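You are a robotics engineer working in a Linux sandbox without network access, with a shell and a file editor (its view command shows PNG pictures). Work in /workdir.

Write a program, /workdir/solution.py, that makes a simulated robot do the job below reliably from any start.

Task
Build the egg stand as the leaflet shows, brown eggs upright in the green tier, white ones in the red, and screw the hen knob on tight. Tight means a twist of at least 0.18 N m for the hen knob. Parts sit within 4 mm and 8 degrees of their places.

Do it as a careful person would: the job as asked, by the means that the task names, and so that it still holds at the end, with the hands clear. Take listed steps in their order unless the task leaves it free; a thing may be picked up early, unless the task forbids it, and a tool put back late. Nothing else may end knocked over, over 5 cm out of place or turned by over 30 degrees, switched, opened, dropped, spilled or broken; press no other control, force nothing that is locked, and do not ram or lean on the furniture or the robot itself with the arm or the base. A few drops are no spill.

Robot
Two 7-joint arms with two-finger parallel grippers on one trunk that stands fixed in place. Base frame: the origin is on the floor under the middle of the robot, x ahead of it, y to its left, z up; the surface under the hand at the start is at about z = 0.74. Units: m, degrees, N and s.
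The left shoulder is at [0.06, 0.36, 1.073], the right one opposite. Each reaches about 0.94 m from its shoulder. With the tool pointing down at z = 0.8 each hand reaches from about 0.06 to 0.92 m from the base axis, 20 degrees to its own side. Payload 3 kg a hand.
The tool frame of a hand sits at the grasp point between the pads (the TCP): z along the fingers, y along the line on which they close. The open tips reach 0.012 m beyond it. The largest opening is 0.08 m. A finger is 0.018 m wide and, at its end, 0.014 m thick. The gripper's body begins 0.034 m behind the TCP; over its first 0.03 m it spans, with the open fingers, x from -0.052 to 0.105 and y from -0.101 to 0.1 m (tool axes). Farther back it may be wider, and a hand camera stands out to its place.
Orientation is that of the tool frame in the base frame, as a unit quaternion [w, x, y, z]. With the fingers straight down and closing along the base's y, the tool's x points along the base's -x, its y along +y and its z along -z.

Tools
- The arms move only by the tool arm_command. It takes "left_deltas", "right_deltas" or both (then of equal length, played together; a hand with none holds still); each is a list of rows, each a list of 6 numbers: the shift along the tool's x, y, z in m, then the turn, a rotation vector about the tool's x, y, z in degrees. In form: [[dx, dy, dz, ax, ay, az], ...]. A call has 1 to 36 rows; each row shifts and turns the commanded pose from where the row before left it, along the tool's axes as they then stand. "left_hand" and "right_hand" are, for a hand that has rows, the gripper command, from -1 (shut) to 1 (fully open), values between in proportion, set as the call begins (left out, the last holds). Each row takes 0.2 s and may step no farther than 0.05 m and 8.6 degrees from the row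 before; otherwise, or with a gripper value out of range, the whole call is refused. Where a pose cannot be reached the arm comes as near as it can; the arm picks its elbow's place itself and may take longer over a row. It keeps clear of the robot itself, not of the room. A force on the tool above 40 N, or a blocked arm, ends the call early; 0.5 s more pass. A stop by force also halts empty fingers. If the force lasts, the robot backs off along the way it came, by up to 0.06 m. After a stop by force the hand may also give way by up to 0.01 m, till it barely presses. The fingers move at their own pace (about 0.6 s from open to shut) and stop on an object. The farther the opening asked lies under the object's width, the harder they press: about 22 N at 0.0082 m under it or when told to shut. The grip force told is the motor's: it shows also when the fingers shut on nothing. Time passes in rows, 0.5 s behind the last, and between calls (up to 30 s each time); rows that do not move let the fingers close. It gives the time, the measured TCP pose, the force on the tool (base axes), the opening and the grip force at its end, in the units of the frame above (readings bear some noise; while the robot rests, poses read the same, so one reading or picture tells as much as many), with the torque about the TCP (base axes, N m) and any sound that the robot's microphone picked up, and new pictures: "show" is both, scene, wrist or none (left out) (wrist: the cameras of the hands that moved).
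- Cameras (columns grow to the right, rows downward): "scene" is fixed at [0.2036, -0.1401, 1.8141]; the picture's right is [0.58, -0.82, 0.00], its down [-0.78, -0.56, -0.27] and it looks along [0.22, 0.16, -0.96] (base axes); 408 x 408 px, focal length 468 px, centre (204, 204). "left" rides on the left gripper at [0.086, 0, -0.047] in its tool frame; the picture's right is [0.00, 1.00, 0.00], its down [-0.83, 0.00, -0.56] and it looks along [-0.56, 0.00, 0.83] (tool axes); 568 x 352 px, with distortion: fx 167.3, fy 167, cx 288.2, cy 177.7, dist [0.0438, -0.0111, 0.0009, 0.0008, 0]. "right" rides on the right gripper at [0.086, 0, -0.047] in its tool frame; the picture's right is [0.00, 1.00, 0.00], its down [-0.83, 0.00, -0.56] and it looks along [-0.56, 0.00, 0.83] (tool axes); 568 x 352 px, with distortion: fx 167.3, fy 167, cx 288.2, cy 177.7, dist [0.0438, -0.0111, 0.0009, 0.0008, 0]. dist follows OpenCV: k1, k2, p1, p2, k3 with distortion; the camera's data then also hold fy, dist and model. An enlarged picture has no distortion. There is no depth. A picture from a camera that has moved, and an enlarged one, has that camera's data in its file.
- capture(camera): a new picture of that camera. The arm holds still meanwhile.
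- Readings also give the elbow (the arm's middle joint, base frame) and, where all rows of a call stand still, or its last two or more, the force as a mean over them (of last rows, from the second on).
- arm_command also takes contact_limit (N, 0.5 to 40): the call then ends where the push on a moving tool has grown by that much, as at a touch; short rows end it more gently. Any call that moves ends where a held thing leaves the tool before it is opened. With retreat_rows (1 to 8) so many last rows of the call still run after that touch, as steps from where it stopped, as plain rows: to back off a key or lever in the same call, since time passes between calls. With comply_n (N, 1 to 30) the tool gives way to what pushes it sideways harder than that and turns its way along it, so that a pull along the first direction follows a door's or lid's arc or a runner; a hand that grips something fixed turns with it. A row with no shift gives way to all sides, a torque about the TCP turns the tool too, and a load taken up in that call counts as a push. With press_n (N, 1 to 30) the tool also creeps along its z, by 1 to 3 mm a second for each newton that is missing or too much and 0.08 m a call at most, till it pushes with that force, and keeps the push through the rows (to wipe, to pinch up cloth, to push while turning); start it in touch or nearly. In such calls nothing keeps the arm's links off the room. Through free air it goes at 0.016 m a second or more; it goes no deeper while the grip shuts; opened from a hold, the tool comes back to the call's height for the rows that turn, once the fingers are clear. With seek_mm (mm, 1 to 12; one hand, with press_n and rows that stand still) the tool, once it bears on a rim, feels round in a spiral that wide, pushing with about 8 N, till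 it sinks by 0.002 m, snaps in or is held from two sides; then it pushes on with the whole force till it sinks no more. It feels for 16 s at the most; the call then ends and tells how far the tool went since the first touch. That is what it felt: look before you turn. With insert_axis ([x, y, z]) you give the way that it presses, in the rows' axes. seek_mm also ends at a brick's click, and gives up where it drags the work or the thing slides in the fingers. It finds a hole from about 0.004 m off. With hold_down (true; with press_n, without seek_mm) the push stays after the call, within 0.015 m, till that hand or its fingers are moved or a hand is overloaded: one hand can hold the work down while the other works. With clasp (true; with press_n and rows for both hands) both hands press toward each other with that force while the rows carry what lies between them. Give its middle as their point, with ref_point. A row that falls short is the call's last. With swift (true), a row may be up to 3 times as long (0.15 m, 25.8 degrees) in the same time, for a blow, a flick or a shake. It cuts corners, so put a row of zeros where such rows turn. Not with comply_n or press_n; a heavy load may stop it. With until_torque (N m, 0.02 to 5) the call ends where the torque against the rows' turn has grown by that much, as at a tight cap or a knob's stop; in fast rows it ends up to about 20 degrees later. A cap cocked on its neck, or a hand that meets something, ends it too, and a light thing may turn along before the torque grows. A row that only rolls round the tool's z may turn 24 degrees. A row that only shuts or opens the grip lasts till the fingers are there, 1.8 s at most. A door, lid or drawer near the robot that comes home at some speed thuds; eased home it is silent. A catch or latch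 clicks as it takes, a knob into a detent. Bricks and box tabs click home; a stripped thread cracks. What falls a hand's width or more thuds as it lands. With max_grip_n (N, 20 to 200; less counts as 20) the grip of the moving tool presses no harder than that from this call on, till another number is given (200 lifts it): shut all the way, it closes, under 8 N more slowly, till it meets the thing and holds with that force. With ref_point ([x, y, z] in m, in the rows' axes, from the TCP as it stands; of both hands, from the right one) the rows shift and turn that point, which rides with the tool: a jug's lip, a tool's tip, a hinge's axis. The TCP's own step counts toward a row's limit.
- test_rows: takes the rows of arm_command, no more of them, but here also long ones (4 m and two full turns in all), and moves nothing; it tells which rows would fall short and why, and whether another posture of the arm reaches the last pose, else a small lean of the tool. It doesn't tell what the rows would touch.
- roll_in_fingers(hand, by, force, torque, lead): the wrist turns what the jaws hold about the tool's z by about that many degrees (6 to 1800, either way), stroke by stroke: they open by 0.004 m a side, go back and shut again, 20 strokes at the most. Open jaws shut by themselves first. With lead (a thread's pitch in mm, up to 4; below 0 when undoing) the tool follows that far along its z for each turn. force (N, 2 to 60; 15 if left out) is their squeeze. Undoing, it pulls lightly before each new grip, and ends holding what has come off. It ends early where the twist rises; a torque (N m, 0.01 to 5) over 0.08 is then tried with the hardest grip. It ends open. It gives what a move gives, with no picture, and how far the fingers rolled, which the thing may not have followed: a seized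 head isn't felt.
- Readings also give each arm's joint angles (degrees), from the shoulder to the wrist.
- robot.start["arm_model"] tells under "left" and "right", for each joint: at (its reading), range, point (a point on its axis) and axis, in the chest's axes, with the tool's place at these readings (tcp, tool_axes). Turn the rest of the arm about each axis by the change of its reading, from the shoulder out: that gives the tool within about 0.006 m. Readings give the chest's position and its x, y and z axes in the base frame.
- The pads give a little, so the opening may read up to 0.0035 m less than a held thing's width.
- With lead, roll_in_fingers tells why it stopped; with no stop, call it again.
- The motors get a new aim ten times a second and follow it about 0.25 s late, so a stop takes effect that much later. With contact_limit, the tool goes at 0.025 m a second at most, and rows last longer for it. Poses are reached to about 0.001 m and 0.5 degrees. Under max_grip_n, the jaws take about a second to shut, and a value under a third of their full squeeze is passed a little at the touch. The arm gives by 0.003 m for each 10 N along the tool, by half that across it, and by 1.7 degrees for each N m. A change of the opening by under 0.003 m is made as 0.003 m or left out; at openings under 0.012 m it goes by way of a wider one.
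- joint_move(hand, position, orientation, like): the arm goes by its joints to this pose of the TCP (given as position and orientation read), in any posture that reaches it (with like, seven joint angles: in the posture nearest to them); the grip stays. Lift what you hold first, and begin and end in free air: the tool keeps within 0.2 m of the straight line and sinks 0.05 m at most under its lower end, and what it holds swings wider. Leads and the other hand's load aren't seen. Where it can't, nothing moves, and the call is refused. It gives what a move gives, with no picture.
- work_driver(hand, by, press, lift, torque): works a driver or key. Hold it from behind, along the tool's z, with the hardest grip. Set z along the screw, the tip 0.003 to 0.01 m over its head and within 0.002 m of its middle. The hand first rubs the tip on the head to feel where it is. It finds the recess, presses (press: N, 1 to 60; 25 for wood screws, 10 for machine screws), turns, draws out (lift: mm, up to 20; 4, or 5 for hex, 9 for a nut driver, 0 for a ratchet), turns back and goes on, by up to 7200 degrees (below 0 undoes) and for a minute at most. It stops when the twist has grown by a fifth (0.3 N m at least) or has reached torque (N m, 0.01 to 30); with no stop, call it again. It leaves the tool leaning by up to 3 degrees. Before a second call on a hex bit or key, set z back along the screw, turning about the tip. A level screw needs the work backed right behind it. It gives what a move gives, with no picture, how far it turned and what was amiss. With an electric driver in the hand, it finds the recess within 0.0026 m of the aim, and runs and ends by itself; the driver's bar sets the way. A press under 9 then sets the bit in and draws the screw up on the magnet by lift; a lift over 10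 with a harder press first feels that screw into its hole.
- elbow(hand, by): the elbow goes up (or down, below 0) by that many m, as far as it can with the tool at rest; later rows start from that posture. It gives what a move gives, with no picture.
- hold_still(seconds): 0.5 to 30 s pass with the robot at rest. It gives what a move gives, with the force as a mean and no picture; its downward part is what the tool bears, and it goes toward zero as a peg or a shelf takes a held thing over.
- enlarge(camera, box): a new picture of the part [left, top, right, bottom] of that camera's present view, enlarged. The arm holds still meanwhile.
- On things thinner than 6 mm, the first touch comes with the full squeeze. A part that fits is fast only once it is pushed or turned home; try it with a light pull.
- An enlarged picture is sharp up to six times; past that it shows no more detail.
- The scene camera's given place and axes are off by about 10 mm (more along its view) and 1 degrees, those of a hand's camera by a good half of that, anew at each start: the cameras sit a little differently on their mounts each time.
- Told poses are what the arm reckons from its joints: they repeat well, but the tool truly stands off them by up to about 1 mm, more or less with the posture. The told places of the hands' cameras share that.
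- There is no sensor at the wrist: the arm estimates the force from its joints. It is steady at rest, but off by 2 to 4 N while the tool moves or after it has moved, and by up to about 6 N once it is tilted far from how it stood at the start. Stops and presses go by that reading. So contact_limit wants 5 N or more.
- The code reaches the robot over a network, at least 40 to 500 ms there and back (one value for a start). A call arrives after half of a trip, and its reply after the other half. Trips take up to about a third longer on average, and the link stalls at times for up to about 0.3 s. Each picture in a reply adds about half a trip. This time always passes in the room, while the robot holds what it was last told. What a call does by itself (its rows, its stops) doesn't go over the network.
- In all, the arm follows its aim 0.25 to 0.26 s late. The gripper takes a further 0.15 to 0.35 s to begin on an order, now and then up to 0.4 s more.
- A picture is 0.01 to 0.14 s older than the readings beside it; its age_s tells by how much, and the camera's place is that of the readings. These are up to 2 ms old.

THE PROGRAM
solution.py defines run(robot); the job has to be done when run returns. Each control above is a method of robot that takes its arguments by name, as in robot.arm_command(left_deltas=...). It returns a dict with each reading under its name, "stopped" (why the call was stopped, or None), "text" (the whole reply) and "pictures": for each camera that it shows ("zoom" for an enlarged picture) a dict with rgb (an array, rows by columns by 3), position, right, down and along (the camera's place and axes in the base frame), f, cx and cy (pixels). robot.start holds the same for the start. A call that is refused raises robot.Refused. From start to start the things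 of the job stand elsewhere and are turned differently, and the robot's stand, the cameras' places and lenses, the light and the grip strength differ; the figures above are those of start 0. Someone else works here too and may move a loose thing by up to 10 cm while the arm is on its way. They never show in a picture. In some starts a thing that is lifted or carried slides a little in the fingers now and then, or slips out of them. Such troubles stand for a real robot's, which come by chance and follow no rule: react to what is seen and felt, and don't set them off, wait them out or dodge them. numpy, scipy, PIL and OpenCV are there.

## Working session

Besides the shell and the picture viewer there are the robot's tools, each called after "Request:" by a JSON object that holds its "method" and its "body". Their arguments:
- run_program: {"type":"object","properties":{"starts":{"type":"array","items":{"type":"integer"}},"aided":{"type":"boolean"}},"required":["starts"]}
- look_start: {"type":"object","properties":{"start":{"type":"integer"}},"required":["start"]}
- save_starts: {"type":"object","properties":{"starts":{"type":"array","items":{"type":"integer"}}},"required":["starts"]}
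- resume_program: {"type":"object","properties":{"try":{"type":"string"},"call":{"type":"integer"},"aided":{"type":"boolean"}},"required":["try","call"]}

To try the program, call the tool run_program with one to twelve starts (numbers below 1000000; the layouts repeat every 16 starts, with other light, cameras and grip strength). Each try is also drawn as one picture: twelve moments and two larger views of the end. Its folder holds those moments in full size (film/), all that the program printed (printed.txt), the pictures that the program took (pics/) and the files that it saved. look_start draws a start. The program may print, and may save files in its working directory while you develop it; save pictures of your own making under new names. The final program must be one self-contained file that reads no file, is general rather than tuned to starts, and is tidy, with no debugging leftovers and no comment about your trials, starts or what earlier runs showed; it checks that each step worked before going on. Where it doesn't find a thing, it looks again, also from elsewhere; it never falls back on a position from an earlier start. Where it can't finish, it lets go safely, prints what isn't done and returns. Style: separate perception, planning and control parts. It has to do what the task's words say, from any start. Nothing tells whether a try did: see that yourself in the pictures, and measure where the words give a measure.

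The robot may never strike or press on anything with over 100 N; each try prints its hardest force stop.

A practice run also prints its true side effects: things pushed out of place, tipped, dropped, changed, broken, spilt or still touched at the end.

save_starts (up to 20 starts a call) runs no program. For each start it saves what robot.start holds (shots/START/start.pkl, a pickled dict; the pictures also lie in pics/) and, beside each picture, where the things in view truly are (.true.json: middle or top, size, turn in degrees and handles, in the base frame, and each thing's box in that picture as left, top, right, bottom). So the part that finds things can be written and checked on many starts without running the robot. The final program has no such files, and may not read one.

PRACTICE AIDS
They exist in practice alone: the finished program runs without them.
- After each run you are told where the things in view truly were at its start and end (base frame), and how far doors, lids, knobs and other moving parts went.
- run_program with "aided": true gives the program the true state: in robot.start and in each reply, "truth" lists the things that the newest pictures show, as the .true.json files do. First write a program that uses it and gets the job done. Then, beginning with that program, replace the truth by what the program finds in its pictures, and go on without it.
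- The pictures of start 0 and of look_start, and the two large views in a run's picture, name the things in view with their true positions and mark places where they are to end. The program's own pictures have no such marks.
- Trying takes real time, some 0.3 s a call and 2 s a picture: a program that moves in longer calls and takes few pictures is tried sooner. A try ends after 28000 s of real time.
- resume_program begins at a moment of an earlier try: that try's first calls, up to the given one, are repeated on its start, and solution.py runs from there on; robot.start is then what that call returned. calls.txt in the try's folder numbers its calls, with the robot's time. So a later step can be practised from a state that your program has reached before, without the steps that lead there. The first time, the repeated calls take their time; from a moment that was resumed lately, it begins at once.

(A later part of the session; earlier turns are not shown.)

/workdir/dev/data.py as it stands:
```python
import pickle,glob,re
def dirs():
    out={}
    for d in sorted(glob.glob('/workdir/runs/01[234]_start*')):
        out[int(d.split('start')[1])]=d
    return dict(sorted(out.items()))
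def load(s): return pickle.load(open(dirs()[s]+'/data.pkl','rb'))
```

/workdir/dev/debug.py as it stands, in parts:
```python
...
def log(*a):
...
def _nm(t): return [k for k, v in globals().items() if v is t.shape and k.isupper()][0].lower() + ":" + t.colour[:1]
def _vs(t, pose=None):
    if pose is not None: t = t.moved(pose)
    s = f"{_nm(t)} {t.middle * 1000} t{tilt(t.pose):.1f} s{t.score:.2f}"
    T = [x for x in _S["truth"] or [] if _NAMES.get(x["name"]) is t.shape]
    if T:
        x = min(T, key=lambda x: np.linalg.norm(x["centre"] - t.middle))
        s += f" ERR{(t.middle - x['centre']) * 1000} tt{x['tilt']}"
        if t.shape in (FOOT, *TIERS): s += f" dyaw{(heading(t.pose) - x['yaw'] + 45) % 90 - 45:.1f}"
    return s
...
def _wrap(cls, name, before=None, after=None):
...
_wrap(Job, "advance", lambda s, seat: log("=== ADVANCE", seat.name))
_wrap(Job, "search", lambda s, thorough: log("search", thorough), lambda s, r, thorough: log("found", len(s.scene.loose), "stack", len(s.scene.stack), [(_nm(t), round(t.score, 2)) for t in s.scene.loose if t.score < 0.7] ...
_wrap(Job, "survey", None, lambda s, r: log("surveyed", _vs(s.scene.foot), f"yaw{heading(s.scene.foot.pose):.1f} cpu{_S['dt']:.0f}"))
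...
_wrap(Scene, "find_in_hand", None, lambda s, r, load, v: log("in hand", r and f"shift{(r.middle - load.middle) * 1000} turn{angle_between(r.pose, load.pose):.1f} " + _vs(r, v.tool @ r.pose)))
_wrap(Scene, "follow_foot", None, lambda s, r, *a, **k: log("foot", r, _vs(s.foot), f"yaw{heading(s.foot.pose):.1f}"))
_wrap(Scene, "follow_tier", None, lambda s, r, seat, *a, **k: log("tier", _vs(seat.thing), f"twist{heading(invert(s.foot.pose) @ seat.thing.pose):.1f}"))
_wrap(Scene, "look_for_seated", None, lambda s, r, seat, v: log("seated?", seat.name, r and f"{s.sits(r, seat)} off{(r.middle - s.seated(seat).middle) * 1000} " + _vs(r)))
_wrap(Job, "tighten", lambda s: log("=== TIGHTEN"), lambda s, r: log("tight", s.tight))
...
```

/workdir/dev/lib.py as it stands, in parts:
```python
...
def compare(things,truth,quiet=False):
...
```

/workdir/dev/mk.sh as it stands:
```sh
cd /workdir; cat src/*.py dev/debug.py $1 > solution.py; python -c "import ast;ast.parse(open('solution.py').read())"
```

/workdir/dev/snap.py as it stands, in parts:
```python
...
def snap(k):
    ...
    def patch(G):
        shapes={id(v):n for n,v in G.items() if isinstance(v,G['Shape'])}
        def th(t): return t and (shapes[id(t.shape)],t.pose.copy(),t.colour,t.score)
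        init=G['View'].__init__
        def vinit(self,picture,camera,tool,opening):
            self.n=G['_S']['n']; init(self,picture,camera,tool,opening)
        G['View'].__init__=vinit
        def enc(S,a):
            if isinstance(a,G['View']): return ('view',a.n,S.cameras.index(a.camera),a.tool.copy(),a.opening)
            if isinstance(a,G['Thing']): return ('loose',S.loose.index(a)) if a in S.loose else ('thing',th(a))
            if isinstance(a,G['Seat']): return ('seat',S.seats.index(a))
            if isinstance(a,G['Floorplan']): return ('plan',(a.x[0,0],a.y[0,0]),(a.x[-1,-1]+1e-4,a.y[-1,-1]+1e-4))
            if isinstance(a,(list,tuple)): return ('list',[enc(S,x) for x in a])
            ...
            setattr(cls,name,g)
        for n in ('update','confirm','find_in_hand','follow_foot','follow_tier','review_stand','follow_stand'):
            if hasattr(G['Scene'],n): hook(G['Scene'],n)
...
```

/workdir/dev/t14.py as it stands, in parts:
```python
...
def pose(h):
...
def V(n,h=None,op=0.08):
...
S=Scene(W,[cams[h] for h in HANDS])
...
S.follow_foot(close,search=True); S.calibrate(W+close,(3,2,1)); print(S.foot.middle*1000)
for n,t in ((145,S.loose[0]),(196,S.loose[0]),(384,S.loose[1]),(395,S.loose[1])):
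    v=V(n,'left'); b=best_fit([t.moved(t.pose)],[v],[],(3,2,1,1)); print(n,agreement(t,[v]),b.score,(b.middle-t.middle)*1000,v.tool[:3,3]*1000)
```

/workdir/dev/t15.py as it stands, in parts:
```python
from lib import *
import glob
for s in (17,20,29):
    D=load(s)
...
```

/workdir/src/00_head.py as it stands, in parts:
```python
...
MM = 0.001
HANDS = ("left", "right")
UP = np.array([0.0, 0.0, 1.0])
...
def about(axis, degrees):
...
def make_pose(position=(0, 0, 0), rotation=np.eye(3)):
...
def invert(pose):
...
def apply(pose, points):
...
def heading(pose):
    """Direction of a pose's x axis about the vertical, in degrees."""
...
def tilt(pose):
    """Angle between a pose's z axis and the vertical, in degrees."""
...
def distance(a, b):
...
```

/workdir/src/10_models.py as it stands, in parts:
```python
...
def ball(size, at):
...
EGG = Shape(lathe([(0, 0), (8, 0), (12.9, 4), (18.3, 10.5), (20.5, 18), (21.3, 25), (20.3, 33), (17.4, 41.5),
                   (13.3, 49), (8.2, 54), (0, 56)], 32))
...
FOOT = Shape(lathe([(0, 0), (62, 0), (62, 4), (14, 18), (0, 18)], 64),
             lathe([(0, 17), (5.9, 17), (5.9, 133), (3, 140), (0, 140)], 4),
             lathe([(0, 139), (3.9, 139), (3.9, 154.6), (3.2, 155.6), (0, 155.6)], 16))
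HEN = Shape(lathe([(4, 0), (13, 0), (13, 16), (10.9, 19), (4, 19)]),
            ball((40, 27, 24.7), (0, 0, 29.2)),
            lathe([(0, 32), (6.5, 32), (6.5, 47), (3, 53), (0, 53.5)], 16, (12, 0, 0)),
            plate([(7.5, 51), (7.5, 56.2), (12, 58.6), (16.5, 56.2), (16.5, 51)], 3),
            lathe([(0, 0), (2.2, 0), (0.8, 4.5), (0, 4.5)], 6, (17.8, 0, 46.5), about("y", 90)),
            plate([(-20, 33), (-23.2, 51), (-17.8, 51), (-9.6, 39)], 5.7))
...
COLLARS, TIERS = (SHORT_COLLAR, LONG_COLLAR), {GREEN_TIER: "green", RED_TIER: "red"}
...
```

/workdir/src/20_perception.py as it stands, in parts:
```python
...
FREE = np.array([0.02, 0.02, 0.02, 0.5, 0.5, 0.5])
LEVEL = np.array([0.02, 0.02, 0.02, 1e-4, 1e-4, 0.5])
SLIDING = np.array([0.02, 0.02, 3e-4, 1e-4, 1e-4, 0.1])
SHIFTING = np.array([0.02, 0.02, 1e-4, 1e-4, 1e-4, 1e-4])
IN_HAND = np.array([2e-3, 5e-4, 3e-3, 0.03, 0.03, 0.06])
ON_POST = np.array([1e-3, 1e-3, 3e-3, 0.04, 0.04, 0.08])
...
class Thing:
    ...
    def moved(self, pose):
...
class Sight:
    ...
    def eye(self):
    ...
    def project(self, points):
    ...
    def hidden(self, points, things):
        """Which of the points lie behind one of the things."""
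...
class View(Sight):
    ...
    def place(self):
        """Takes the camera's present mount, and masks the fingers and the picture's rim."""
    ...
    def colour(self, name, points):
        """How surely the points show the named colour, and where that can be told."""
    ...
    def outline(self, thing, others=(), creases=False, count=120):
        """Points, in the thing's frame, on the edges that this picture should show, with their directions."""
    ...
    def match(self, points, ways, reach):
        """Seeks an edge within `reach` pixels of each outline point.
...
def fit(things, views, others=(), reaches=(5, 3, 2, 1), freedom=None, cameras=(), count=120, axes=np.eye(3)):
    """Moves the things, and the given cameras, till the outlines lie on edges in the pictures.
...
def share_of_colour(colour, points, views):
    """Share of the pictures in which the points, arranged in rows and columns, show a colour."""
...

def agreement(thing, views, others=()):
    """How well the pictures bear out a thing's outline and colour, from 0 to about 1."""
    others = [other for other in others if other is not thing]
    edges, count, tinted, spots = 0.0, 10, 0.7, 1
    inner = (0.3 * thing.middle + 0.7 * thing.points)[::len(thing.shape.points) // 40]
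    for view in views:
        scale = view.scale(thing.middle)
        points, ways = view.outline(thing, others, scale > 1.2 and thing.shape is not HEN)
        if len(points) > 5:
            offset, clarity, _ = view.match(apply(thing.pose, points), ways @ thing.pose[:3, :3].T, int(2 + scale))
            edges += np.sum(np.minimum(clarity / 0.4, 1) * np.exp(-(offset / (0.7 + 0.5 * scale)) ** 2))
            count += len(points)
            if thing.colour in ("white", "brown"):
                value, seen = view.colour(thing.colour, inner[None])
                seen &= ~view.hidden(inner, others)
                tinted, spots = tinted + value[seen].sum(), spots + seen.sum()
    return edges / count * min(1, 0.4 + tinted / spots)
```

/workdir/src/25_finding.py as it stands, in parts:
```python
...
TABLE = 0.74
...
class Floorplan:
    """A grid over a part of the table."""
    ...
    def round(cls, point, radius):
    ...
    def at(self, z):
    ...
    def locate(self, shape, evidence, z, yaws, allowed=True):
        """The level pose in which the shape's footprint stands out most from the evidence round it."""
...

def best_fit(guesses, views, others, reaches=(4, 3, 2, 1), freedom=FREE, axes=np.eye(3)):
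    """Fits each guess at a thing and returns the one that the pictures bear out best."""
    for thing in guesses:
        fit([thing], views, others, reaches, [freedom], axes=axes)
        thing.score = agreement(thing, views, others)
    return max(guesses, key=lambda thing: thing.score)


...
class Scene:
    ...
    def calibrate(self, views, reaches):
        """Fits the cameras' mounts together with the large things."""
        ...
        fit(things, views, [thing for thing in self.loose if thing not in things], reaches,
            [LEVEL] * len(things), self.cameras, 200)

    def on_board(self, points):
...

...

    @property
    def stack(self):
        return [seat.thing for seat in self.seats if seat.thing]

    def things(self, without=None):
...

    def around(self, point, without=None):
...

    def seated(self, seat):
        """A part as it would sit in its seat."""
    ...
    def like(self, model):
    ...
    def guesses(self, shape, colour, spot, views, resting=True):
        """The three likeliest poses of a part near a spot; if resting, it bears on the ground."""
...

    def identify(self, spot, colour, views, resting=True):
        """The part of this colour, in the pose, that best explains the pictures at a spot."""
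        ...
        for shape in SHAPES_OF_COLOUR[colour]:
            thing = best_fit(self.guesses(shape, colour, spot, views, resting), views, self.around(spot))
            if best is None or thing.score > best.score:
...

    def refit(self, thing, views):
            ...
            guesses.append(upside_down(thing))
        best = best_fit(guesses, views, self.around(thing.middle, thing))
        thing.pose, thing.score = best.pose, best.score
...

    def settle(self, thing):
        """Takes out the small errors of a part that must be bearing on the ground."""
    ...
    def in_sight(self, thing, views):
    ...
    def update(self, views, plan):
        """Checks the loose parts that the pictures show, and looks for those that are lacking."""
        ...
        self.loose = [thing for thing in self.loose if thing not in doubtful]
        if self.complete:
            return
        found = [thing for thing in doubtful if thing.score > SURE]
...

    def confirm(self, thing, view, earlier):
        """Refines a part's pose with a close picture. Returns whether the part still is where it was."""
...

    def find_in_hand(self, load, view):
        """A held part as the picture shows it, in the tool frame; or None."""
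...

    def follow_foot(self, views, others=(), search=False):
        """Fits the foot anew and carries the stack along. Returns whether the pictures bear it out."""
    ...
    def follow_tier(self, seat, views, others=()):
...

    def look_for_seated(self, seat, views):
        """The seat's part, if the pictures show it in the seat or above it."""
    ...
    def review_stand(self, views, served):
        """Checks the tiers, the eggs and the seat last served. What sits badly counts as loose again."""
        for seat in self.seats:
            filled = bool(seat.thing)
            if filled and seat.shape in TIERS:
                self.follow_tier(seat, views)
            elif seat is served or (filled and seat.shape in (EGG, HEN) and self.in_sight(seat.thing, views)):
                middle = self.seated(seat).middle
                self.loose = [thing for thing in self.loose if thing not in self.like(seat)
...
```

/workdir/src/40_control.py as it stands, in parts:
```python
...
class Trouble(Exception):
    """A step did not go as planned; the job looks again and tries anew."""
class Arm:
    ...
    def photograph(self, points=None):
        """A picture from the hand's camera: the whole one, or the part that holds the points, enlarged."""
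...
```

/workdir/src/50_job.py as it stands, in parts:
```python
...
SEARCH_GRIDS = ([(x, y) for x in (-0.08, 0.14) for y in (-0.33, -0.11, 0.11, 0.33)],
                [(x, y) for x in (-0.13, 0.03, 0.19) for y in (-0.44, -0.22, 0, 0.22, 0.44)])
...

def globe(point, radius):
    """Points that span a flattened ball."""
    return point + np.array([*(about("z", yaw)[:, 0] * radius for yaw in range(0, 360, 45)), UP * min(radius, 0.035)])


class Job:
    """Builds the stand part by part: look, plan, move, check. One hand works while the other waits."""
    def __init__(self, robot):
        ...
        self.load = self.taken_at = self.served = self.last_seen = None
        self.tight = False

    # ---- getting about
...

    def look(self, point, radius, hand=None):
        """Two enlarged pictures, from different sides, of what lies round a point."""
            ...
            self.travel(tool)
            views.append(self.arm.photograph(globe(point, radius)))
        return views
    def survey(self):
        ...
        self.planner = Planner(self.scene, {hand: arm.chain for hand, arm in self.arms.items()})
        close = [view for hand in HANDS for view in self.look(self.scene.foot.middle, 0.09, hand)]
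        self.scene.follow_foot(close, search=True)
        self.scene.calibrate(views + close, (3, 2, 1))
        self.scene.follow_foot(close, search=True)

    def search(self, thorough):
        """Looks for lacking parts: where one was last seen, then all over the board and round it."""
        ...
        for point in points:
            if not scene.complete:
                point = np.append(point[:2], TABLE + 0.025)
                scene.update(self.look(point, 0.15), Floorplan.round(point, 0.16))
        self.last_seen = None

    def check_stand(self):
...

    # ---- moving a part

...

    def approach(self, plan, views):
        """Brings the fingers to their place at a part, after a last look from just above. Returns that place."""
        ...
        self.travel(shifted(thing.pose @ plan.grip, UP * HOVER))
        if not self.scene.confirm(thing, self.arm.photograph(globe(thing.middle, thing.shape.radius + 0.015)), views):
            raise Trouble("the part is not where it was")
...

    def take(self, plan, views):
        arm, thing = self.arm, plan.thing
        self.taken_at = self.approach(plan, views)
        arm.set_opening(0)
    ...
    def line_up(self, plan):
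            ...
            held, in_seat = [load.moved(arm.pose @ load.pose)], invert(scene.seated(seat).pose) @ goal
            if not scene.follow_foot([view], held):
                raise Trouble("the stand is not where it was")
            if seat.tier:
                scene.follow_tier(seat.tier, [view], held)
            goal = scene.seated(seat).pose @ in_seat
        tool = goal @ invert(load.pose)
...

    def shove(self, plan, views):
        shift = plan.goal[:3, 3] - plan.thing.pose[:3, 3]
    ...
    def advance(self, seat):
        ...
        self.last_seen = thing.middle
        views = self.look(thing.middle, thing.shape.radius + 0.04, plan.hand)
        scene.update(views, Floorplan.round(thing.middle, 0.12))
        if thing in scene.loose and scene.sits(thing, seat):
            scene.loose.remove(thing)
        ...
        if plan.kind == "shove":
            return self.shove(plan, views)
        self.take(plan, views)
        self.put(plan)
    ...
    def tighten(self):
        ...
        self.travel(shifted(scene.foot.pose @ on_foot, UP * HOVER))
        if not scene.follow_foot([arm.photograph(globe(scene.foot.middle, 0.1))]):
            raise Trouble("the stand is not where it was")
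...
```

```bash
cd /workdir; python - <<'EOF'
p='src/20_perception.py'; s=open(p).read()
old=s[s.index('def agreement('):]
new='''def agreement(thing, views, others=()):
    """How well the pictures bear out a thing's outline, from 0 to about 1."""
    edges, count = 0.0, 10
    for view in views:
        scale = view.scale(thing.middle)
        points, ways = view.outline(thing, others, scale > 1.2 and thing.shape is not HEN)
        if len(points) > 5:
            offset, clarity, _ = view.match(apply(thing.pose, points), ways @ thing.pose[:3, :3].T, int(2 + scale))
            edges += np.sum(np.minimum(clarity / 0.4, 1) * np.exp(-(offset / (0.7 + 0.5 * scale)) ** 2))
            count += len(points)
    return edges / count


def colour_agreement(thing, views, others=()):
    """How well the pictures bear out a thing's colour, from 0.4 to 1."""
    inner = (0.3 * thing.middle + 0.7 * thing.points)[::len(thing.shape.points) // 40]
    tinted, count = 0.7, 1
    for view in views:
        value, seen = view.colour(thing.colour, inner[None])
        seen &= ~view.hidden(inner, others)
        tinted, count = tinted + value[seen].sum(), count + seen.sum()
    return min(1, 0.4 + tinted / count)
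'''
s=s.replace(old,new)
s=s.replace('''IN_HAND = ''','''RESTING = np.array([4e-3, 4e-3, 4e-4, 0.015, 0.015, 0.06])
IN_HAND = ''')
open(p,'w').write(s)

p='src/25_finding.py'; s=open(p).read()
s=s.replace('''freedom=FREE, axes=np.eye(3)):
    """Fits each guess at a thing and returns the one that the pictures bear out best."""
    for thing in guesses:
        fit([thing], views, others, reaches, [freedom], axes=axes)
        thing.score = agreement(thing, views, others)
''','''freedom=FREE, axes=np.eye(3), by_colour=False):
    """Fits each guess at a thing and returns the one that the pictures bear out best."""
    for thing in guesses:
        fit([thing], views, others, reaches, [freedom], axes=axes)
        thing.score = agreement(thing, views, others) * (colour_agreement(thing, views, others) if by_colour else 1)
''')
s=s.replace("best_fit(self.guesses(shape, colour, spot, views, resting), views, self.around(spot))","best_fit(self.guesses(shape, colour, spot, views), views, self.around(spot), by_colour=True)")
s=s.replace("def identify(self, spot, colour, views, resting=True):","def identify(self, spot, colour, views):")
s=s.replace("best = best_fit(guesses, views, self.around(thing.middle, thing))","best = best_fit(guesses, views, self.around(thing.middle, thing), by_colour=thing.shape not in TIERS)")
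old=s[s.index('    def confirm('):s.index('    def find_in_hand(')]
new='''    def confirm(self, thing, view):
        """Refines a part's place with a close picture. Returns whether the part still is where it was."""
        closer = best_fit([thing.moved(thing.pose)], [view], self.around(thing.middle, thing), (3, 2, 1, 1), RESTING)
        if closer.score < 0.45 or np.linalg.norm(closer.middle - thing.middle) > 4 * MM:
            return False
        thing.pose = closer.pose
        self.settle(thing)
        return True

'''
s=s.replace(old,new)
open(p,'w').write(s)
EOF
cd dev; python - <<'EOF'
s=open('t14.py').read()
s=s[:s.index('for n,t in')]+'''
truth=json.load(open(glob.glob('/workdir/shots/0/**/*scene.true.json',recursive=True)[0]))
truth=truth if isinstance(truth,list) else truth['things']
for t in truth: t['centre']=np.array(t['centre'])
tiles=[apply(S.board.pose,(x,y,0)) for x in (-0.08,0.14) for y in (-0.33,-0.11,0.11,0.33)]
ss=[n for n in ns if 35<n<=74]; print(ss)
for a,b in zip(ss[::2],ss[1::2]):
    def hand(n):
        j=json.load(open(M[n][:-3]+'json')); return j
    best=None
    for h in HANDS:
        vs=[V(a,h),V(b,h)]; ag=agreement(S.board,vs)
        if best is None or ag>best[0]: best=ag,vs,h
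    vs=best[1]; p=min(tiles,key=lambda t:sum(np.linalg.norm(v.project(t)-(284,176)) for v in vs))
    S.update(vs,Floorplan.round(p,0.16)); print(a,b,best[2],p,len(S.loose))
print(compare(S.loose+[S.foot],truth,True))
'''
open('t16.py','w').write('import glob\n'+s)
EOF
OMP_NUM_THREADS=1 python t16.py
```

```text
{'left': array([ 84.8,  -0.5, -47.4]), 'right': array([ 85.5,   0. , -47.6])}
[561.79 136.38 827.26]
[37, 39, 41, 45, 49, 51, 55, 57, 59, 61, 63, 65, 68, 70, 72, 74]
37 39 right [0.61 0.05 0.75] 4
41 45 right [0.61 0.27 0.75] 6
49 51 right [0.39 0.05 0.75] 9
55 57 right [ 0.61 -0.17  0.75] 12
59 61 right [0.39 0.27 0.75] 12
63 65 right [ 0.39 -0.17  0.75] 12
68 70 left [0.61 0.49 0.75] 13
72 74 left [0.39 0.49 0.75] 12
['FALSE EGG white 0.55 [0.73 0.28 0.76] near long collar 202', 'MISS breakfast egg [ 0.57 -0.15  0.78] t0', 'MISS short collar [0.31 0.02 0.76] t0', 'MISS hen knob [0.39 0.02 0.76] t89']
```

```bash
cd /workdir; python dev/pic.py 015_start0 49 51 63 65 55 57; python - <<'EOF'
import sys; sys.path.insert(0,'dev')
from data import *
import collections
D=load(17); print(collections.Counter(e['tag'] for e in D['data']))
EOF
sed -n 1,40p dev/mkscenes.py
```

```text
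Counter({'survey': 10, 'egg stand foot': 6, 'breakfast egg': 6, 'short collar': 4, 'large egg tier': 2, 'long collar': 2, 'small egg tier': 2, 'hen knob': 2, 'scene': 1})
from lib import *
out={}
hens=pickle.load(open('/workdir/dev/hens.pkl','rb'))
for s in map(int,sys.argv[2:]):
    D=load(s); cams,V=views_of(D,'tool'); W=V[:10]; t0=time.time()
    S=Scene(W)
    FZ=[v for v in V if v.tag=='egg stand foot']
    for v in V: v.place()
    ft=[t for t in D['truth'] if t['name']=='egg stand foot'][0]
    S.follow_foot(FZ,search=True)
    S.calibrate(W+FZ,(3,2,1))
    for v in V: v.place()
    S.follow_foot(FZ,search=True)
    yerr=(heading(S.foot.pose)-ft['yaw']+45)%90-45
    for t in D['truth']:
        if t['name'] in('breakfast egg','short collar','long collar'):
            th=true_thing(t); c=np.array(t['centre'])
            if th.shape is EGG:
                th.colour='brown' if share_of_colour('brown',c[None,None],V)[0,0]>share_of_colour('white',c[None,None],V)[0,0] else 'white'
            else: th.colour='brown'
            if 3<t['tilt']<177:
                vs=sorted((v for v in V if v.sees(c)),key=lambda v:-v.scale(c))[:4]
                th=best_fit(S.guesses(th.shape,th.colour,c,vs),vs,S.around(c)); S.refit(th,vs)
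            else: th.score=1
            S.loose.append(th)
    S.loose.append(Thing(HEN,hens[s].copy(),'white',1))
    print(s,'%.0fs'%(time.time()-t0),'foot err',(S.foot.middle-ft['centre'])*1000,'yaw %.1f'%yerr,'%.2f'%S.foot.score,''.join(t.colour[0] for t in S.loose if t.shape is EGG),compare(S.loose,D['truth'],True),flush=True)
    out[s]=dict(board=S.board.pose,foot=S.foot.pose,leaflet=S.leaflet.pose,clutter=S.clutter,cams=[(c.mount,c.board_warmth,c.table_warmth) for c in S.cameras],loose=[(nm(t.shape),t.pose,t.colour) for t in S.loose])
pickle.dump(out,open(f'/workdir/dev/scenes{sys.argv[1]}.pkl','wb'))
```

View /workdir/dev/a.png

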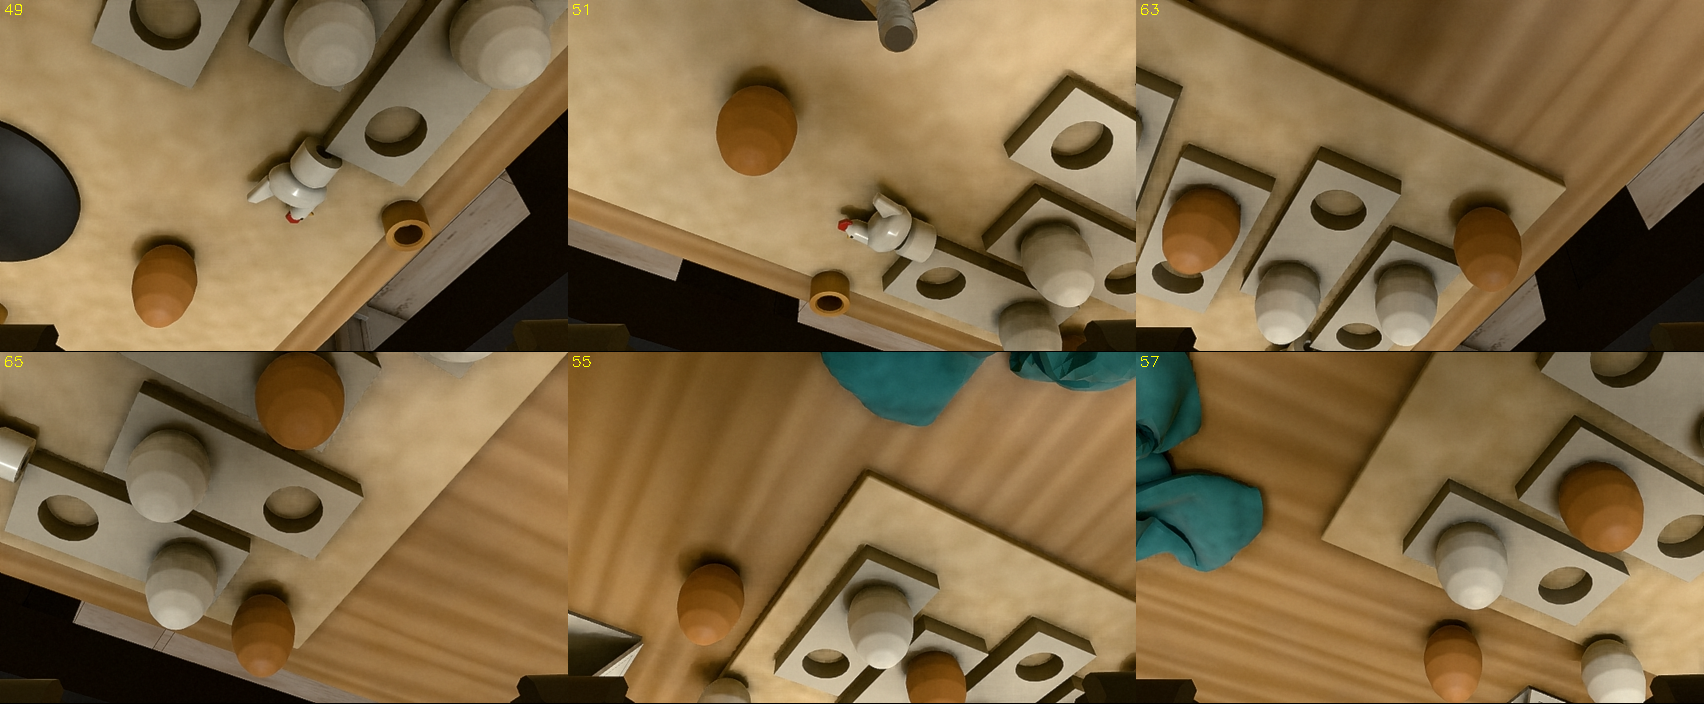

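```bash
cd /workdir; python - <<'EOF'
p='src/50_job.py'; s=open(p).read()
def rep(a,b,n=1):
    global s
    assert s.count(a)>=1,a
    s=s.replace(a,b)
rep('''def globe(point, radius):
    """Points that span a flattened ball."""
    return point + np.array([*(about("z", yaw)[:, 0] * radius for yaw in range(0, 360, 45)), UP * min(radius, 0.035)])
''','''def globe(point, radius, height=0.035):
    """Points that span a flattened ball."""
    return point + np.array([*(about("z", yaw)[:, 0] * radius for yaw in range(0, 360, 45)), UP * height, -UP * height])
''')
rep("def look(self, point, radius, hand=None):","def look(self, point, radius, hand=None, height=0.035):")
rep("views.append(self.arm.photograph(globe(point, radius)))","views.append(self.arm.photograph(globe(point, radius, height)))")
rep('''        close = [view for hand in HANDS for view in self.look(self.scene.foot.middle, 0.09, hand)]
        self.scene.follow_foot(close, search=True)
        self.scene.calibrate(views + close, (3, 2, 1))
        self.scene.follow_foot(close, search=True)
''','''        views += [view for hand in HANDS for view in self.look(self.scene.foot.middle, 0.09, hand, 0.1)]
        self.scene.find_foot(views)
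        self.scene.calibrate(views, (3, 2, 1))
        self.scene.find_foot(views)
''')
old=s[s.index('    def search(self'):s.index('    # ---- moving a part')]
rep(old,'''    def search(self):
        """Looks for lacking parts: where one was last seen, then all over the board and round it."""
        scene = self.scene
        points = [] if self.last_seen is None else [self.last_seen]
        for grid in SEARCH_GRIDS:
            tiles = [apply(scene.board.pose, (x, y, 0)) for x, y in grid]
            start = self.arm.aim[:3, 3] if self.last_seen is None else self.last_seen
            points += sorted(tiles, key=lambda tile: np.linalg.norm(tile - start))
        for point in points:
            if scene.missing:
                point = np.append(point[:2], TABLE + 0.025)
                scene.update(self.look(point, 0.15), Floorplan.round(point, 0.16))
        self.last_seen, self.unfound = None, scene.missing

    def check_stand(self):
        """Looks at the stand, above all at the seat that was served last."""
        scene, seat = self.scene, self.served
        for radius in (0.1, 0.2, 0.1):
            point = scene.foot.middle if seat is None else (scene.foot.middle + scene.seated(seat).middle) / 2
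            views = self.look(point, radius, height=0.1)
            if scene.follow_stand(views):
                return scene.review_stand(views, seat)
            scene.find_foot(views)
        raise Trouble("the stand is not where it was")

''')
rep("def approach(self, plan, views):","def approach(self, plan):")
rep("thing.shape.radius + 0.015)), views):","thing.shape.radius + 0.015))):")
rep("def take(self, plan, views):","def take(self, plan):")
rep("self.approach(plan, views)","self.approach(plan)")
rep("def shove(self, plan, views):","def shove(self, plan):")
rep("self.shove(plan, views)","self.shove(plan)")
rep("self.take(plan, views)","self.take(plan)")
rep('''        if not scene.complete:
            self.search(thorough=False)
        if not scene.like(seat):
            self.search(thorough=True)
''','''        if scene.missing > self.unfound or not scene.like(seat):
            self.search()
''')
rep('''        views = self.look(thing.middle, thing.shape.radius + 0.04, plan.hand)
        scene.update(views, Floorplan.round(thing.middle, 0.12))
''','''        scene.update(self.look(thing.middle, thing.shape.radius + 0.04, plan.hand), Floorplan.round(thing.middle, 0.12))
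''')
rep("self.tight = False\n","self.unfound, self.tight = 0, False\n")
rep('''            if not scene.follow_foot([view], held):
                raise Trouble("the stand is not where it was")
            if seat.tier:
                scene.follow_tier(seat.tier, [view], held)
''','''            if not scene.follow_stand([view], held):
                raise Trouble("the stand is not where it was")
''')
rep("scene.follow_foot([arm.photograph(globe(scene.foot.middle, 0.1))])","scene.follow_stand([arm.photograph(globe(scene.foot.middle, 0.1, 0.1))])")
open(p,'w').write(s)

p='src/25_finding.py'; s=open(p).read()
rep('''    @property
    def complete(self):
        return len(self.stack) + len(self.loose) == len(self.seats)
''','''    @property
    def missing(self):
        return len(self.seats) - len(self.stack) - len(self.loose)
''')
rep("        if self.complete:\n","        if not self.missing:\n")
rep('''            [LEVEL] * len(things), self.cameras, 200)
''','''            [LEVEL] * len(things), self.cameras, 200)
''')
old=s[s.index('    def follow_foot('):s.index('    def look_for_seated(')]
rep(old,'''    def place_foot(self, pose):
        for thing in self.stack:
            thing.pose = pose @ invert(self.foot.pose) @ thing.pose
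        self.foot.pose = pose

    def follow_stand(self, views, held=()):
        """Refines the places of the foot and the tiers on it. Returns whether the pictures bear them out."""
        def refined(thing, freedom, least):
            fitted = best_fit([thing.moved(thing.pose)], views, [*self.around(thing.middle, thing), *held], freedom=freedom)
            return fitted if fitted.score > least and distance(fitted.pose, thing.pose) < 3 * MM else None

        tiers = [thing for thing in self.stack if thing.shape in TIERS]
        foot = refined(self.foot, SHIFTING, 0.62 if tiers else 0.5)
        if foot:
            self.place_foot(foot.pose)
        fitted = [refined(tier, ON_POST, 0.6) for tier in tiers]
        for tier, better in zip(tiers, fitted):
            if better:
                tier.pose = better.pose
        return any(fitted) if tiers else bool(foot)

    def find_foot(self, views):
        """Looks for the foot round its last place. Its square post, or a tier on it, shows its heading."""
        pose, z = self.foot.pose, self.foot.pose[2, 3]
        others = [thing for thing in self.around(self.foot.middle, self.foot) if thing not in self.stack]
        plan = Floorplan.round(pose[:3, 3], 0.2)
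        places = [pose, plan.locate(FOOT, share_of_colour("dark", plan.at(z + 6 * MM), views), z, [heading(pose)])]
        pose = best_fit([self.foot.moved(place) for place in places], views, others, (8, 5, 3), SHIFTING).pose
        tiers = [seat for seat in self.seats if seat.thing and seat.shape in TIERS]
        shape, seat, step = (tiers[-1].shape, tiers[-1].pose, 6) if tiers else (FOOT, np.eye(4), 10)
        turned = [Thing(shape, pose @ make_pose(rotation=about("z", yaw)) @ seat) for yaw in range(-45, 45, step)]
        best = best_fit(turned, views, others, (3, 2, 1), SLIDING)
        if best.score > 0.45:
            self.place_foot(best.pose @ invert(seat))

''')
rep('''            if filled and seat.shape in TIERS:
                self.follow_tier(seat, views)
            elif seat is served or (filled and seat.shape in (EGG, HEN) and self.in_sight(seat.thing, views)):
''','''            if seat is served or (seat.thing and seat.shape in (EGG, HEN) and self.in_sight(seat.thing, views)):
''')
rep("            filled = bool(seat.thing)\n","")
rep("Checks the tiers, the eggs and the seat last served.","Checks the eggs and the seat last served.")
open(p,'w').write(s)

p='dev/debug.py'; s=open(p).read()
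rep('''_wrap(Job, "search", lambda s, thorough: log("search", thorough), lambda s, r, thorough: log("found", len(s.scene.loose), "stack", len(s.scene.stack), [(_nm(t), round(t.score, 2)) for t in s.scene.loose if t.score < 0.7]))''',
'''_wrap(Job, "search", lambda s: log("search"), lambda s, r: log("missing", s.scene.missing, [f"{_nm(t)} {t.score:.2f}" for t in s.scene.loose if t.score < 0.7]))''')
old=s[s.index('_wrap(Scene, "follow_foot"'):s.index('_wrap(Scene, "look_for_seated"')]
rep(old,'''_wrap(Scene, "follow_stand", None, lambda s, r, *a, **k: log("stand", r, _vs(s.foot), *[f"| tier t{tilt(t.pose):.1f} tw{heading(invert(s.foot.pose) @ t.pose):.1f}" for t in s.stack if t.shape in TIERS]))
_wrap(Scene, "find_foot", None, lambda s, r, *a, **k: log("find_foot", _vs(s.foot), f"yaw{heading(s.foot.pose):.1f}"))
''')
rep('''    s = f"{_nm(t)} {t.middle * 1000} t''','''    s = f"{_nm(t)} {(t.middle * 1000).round().astype(int)} t''')
open(p,'w').write(s)
EOF
sed -i "s/for n in ('update','confirm','find_in_hand','follow_foot','follow_tier','review_stand','follow_stand')/for n in ('update','confirm','find_in_hand','find_foot','review_stand','follow_stand')/" dev/snap.py
cat > dev/only_search.py <<'EOF'
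def _build(self):
    self.search()
Job.build = _build
Job.finish = lambda self: None
EOF
bash dev/mk.sh dev/only_search.py
```

```text
(no output)
```

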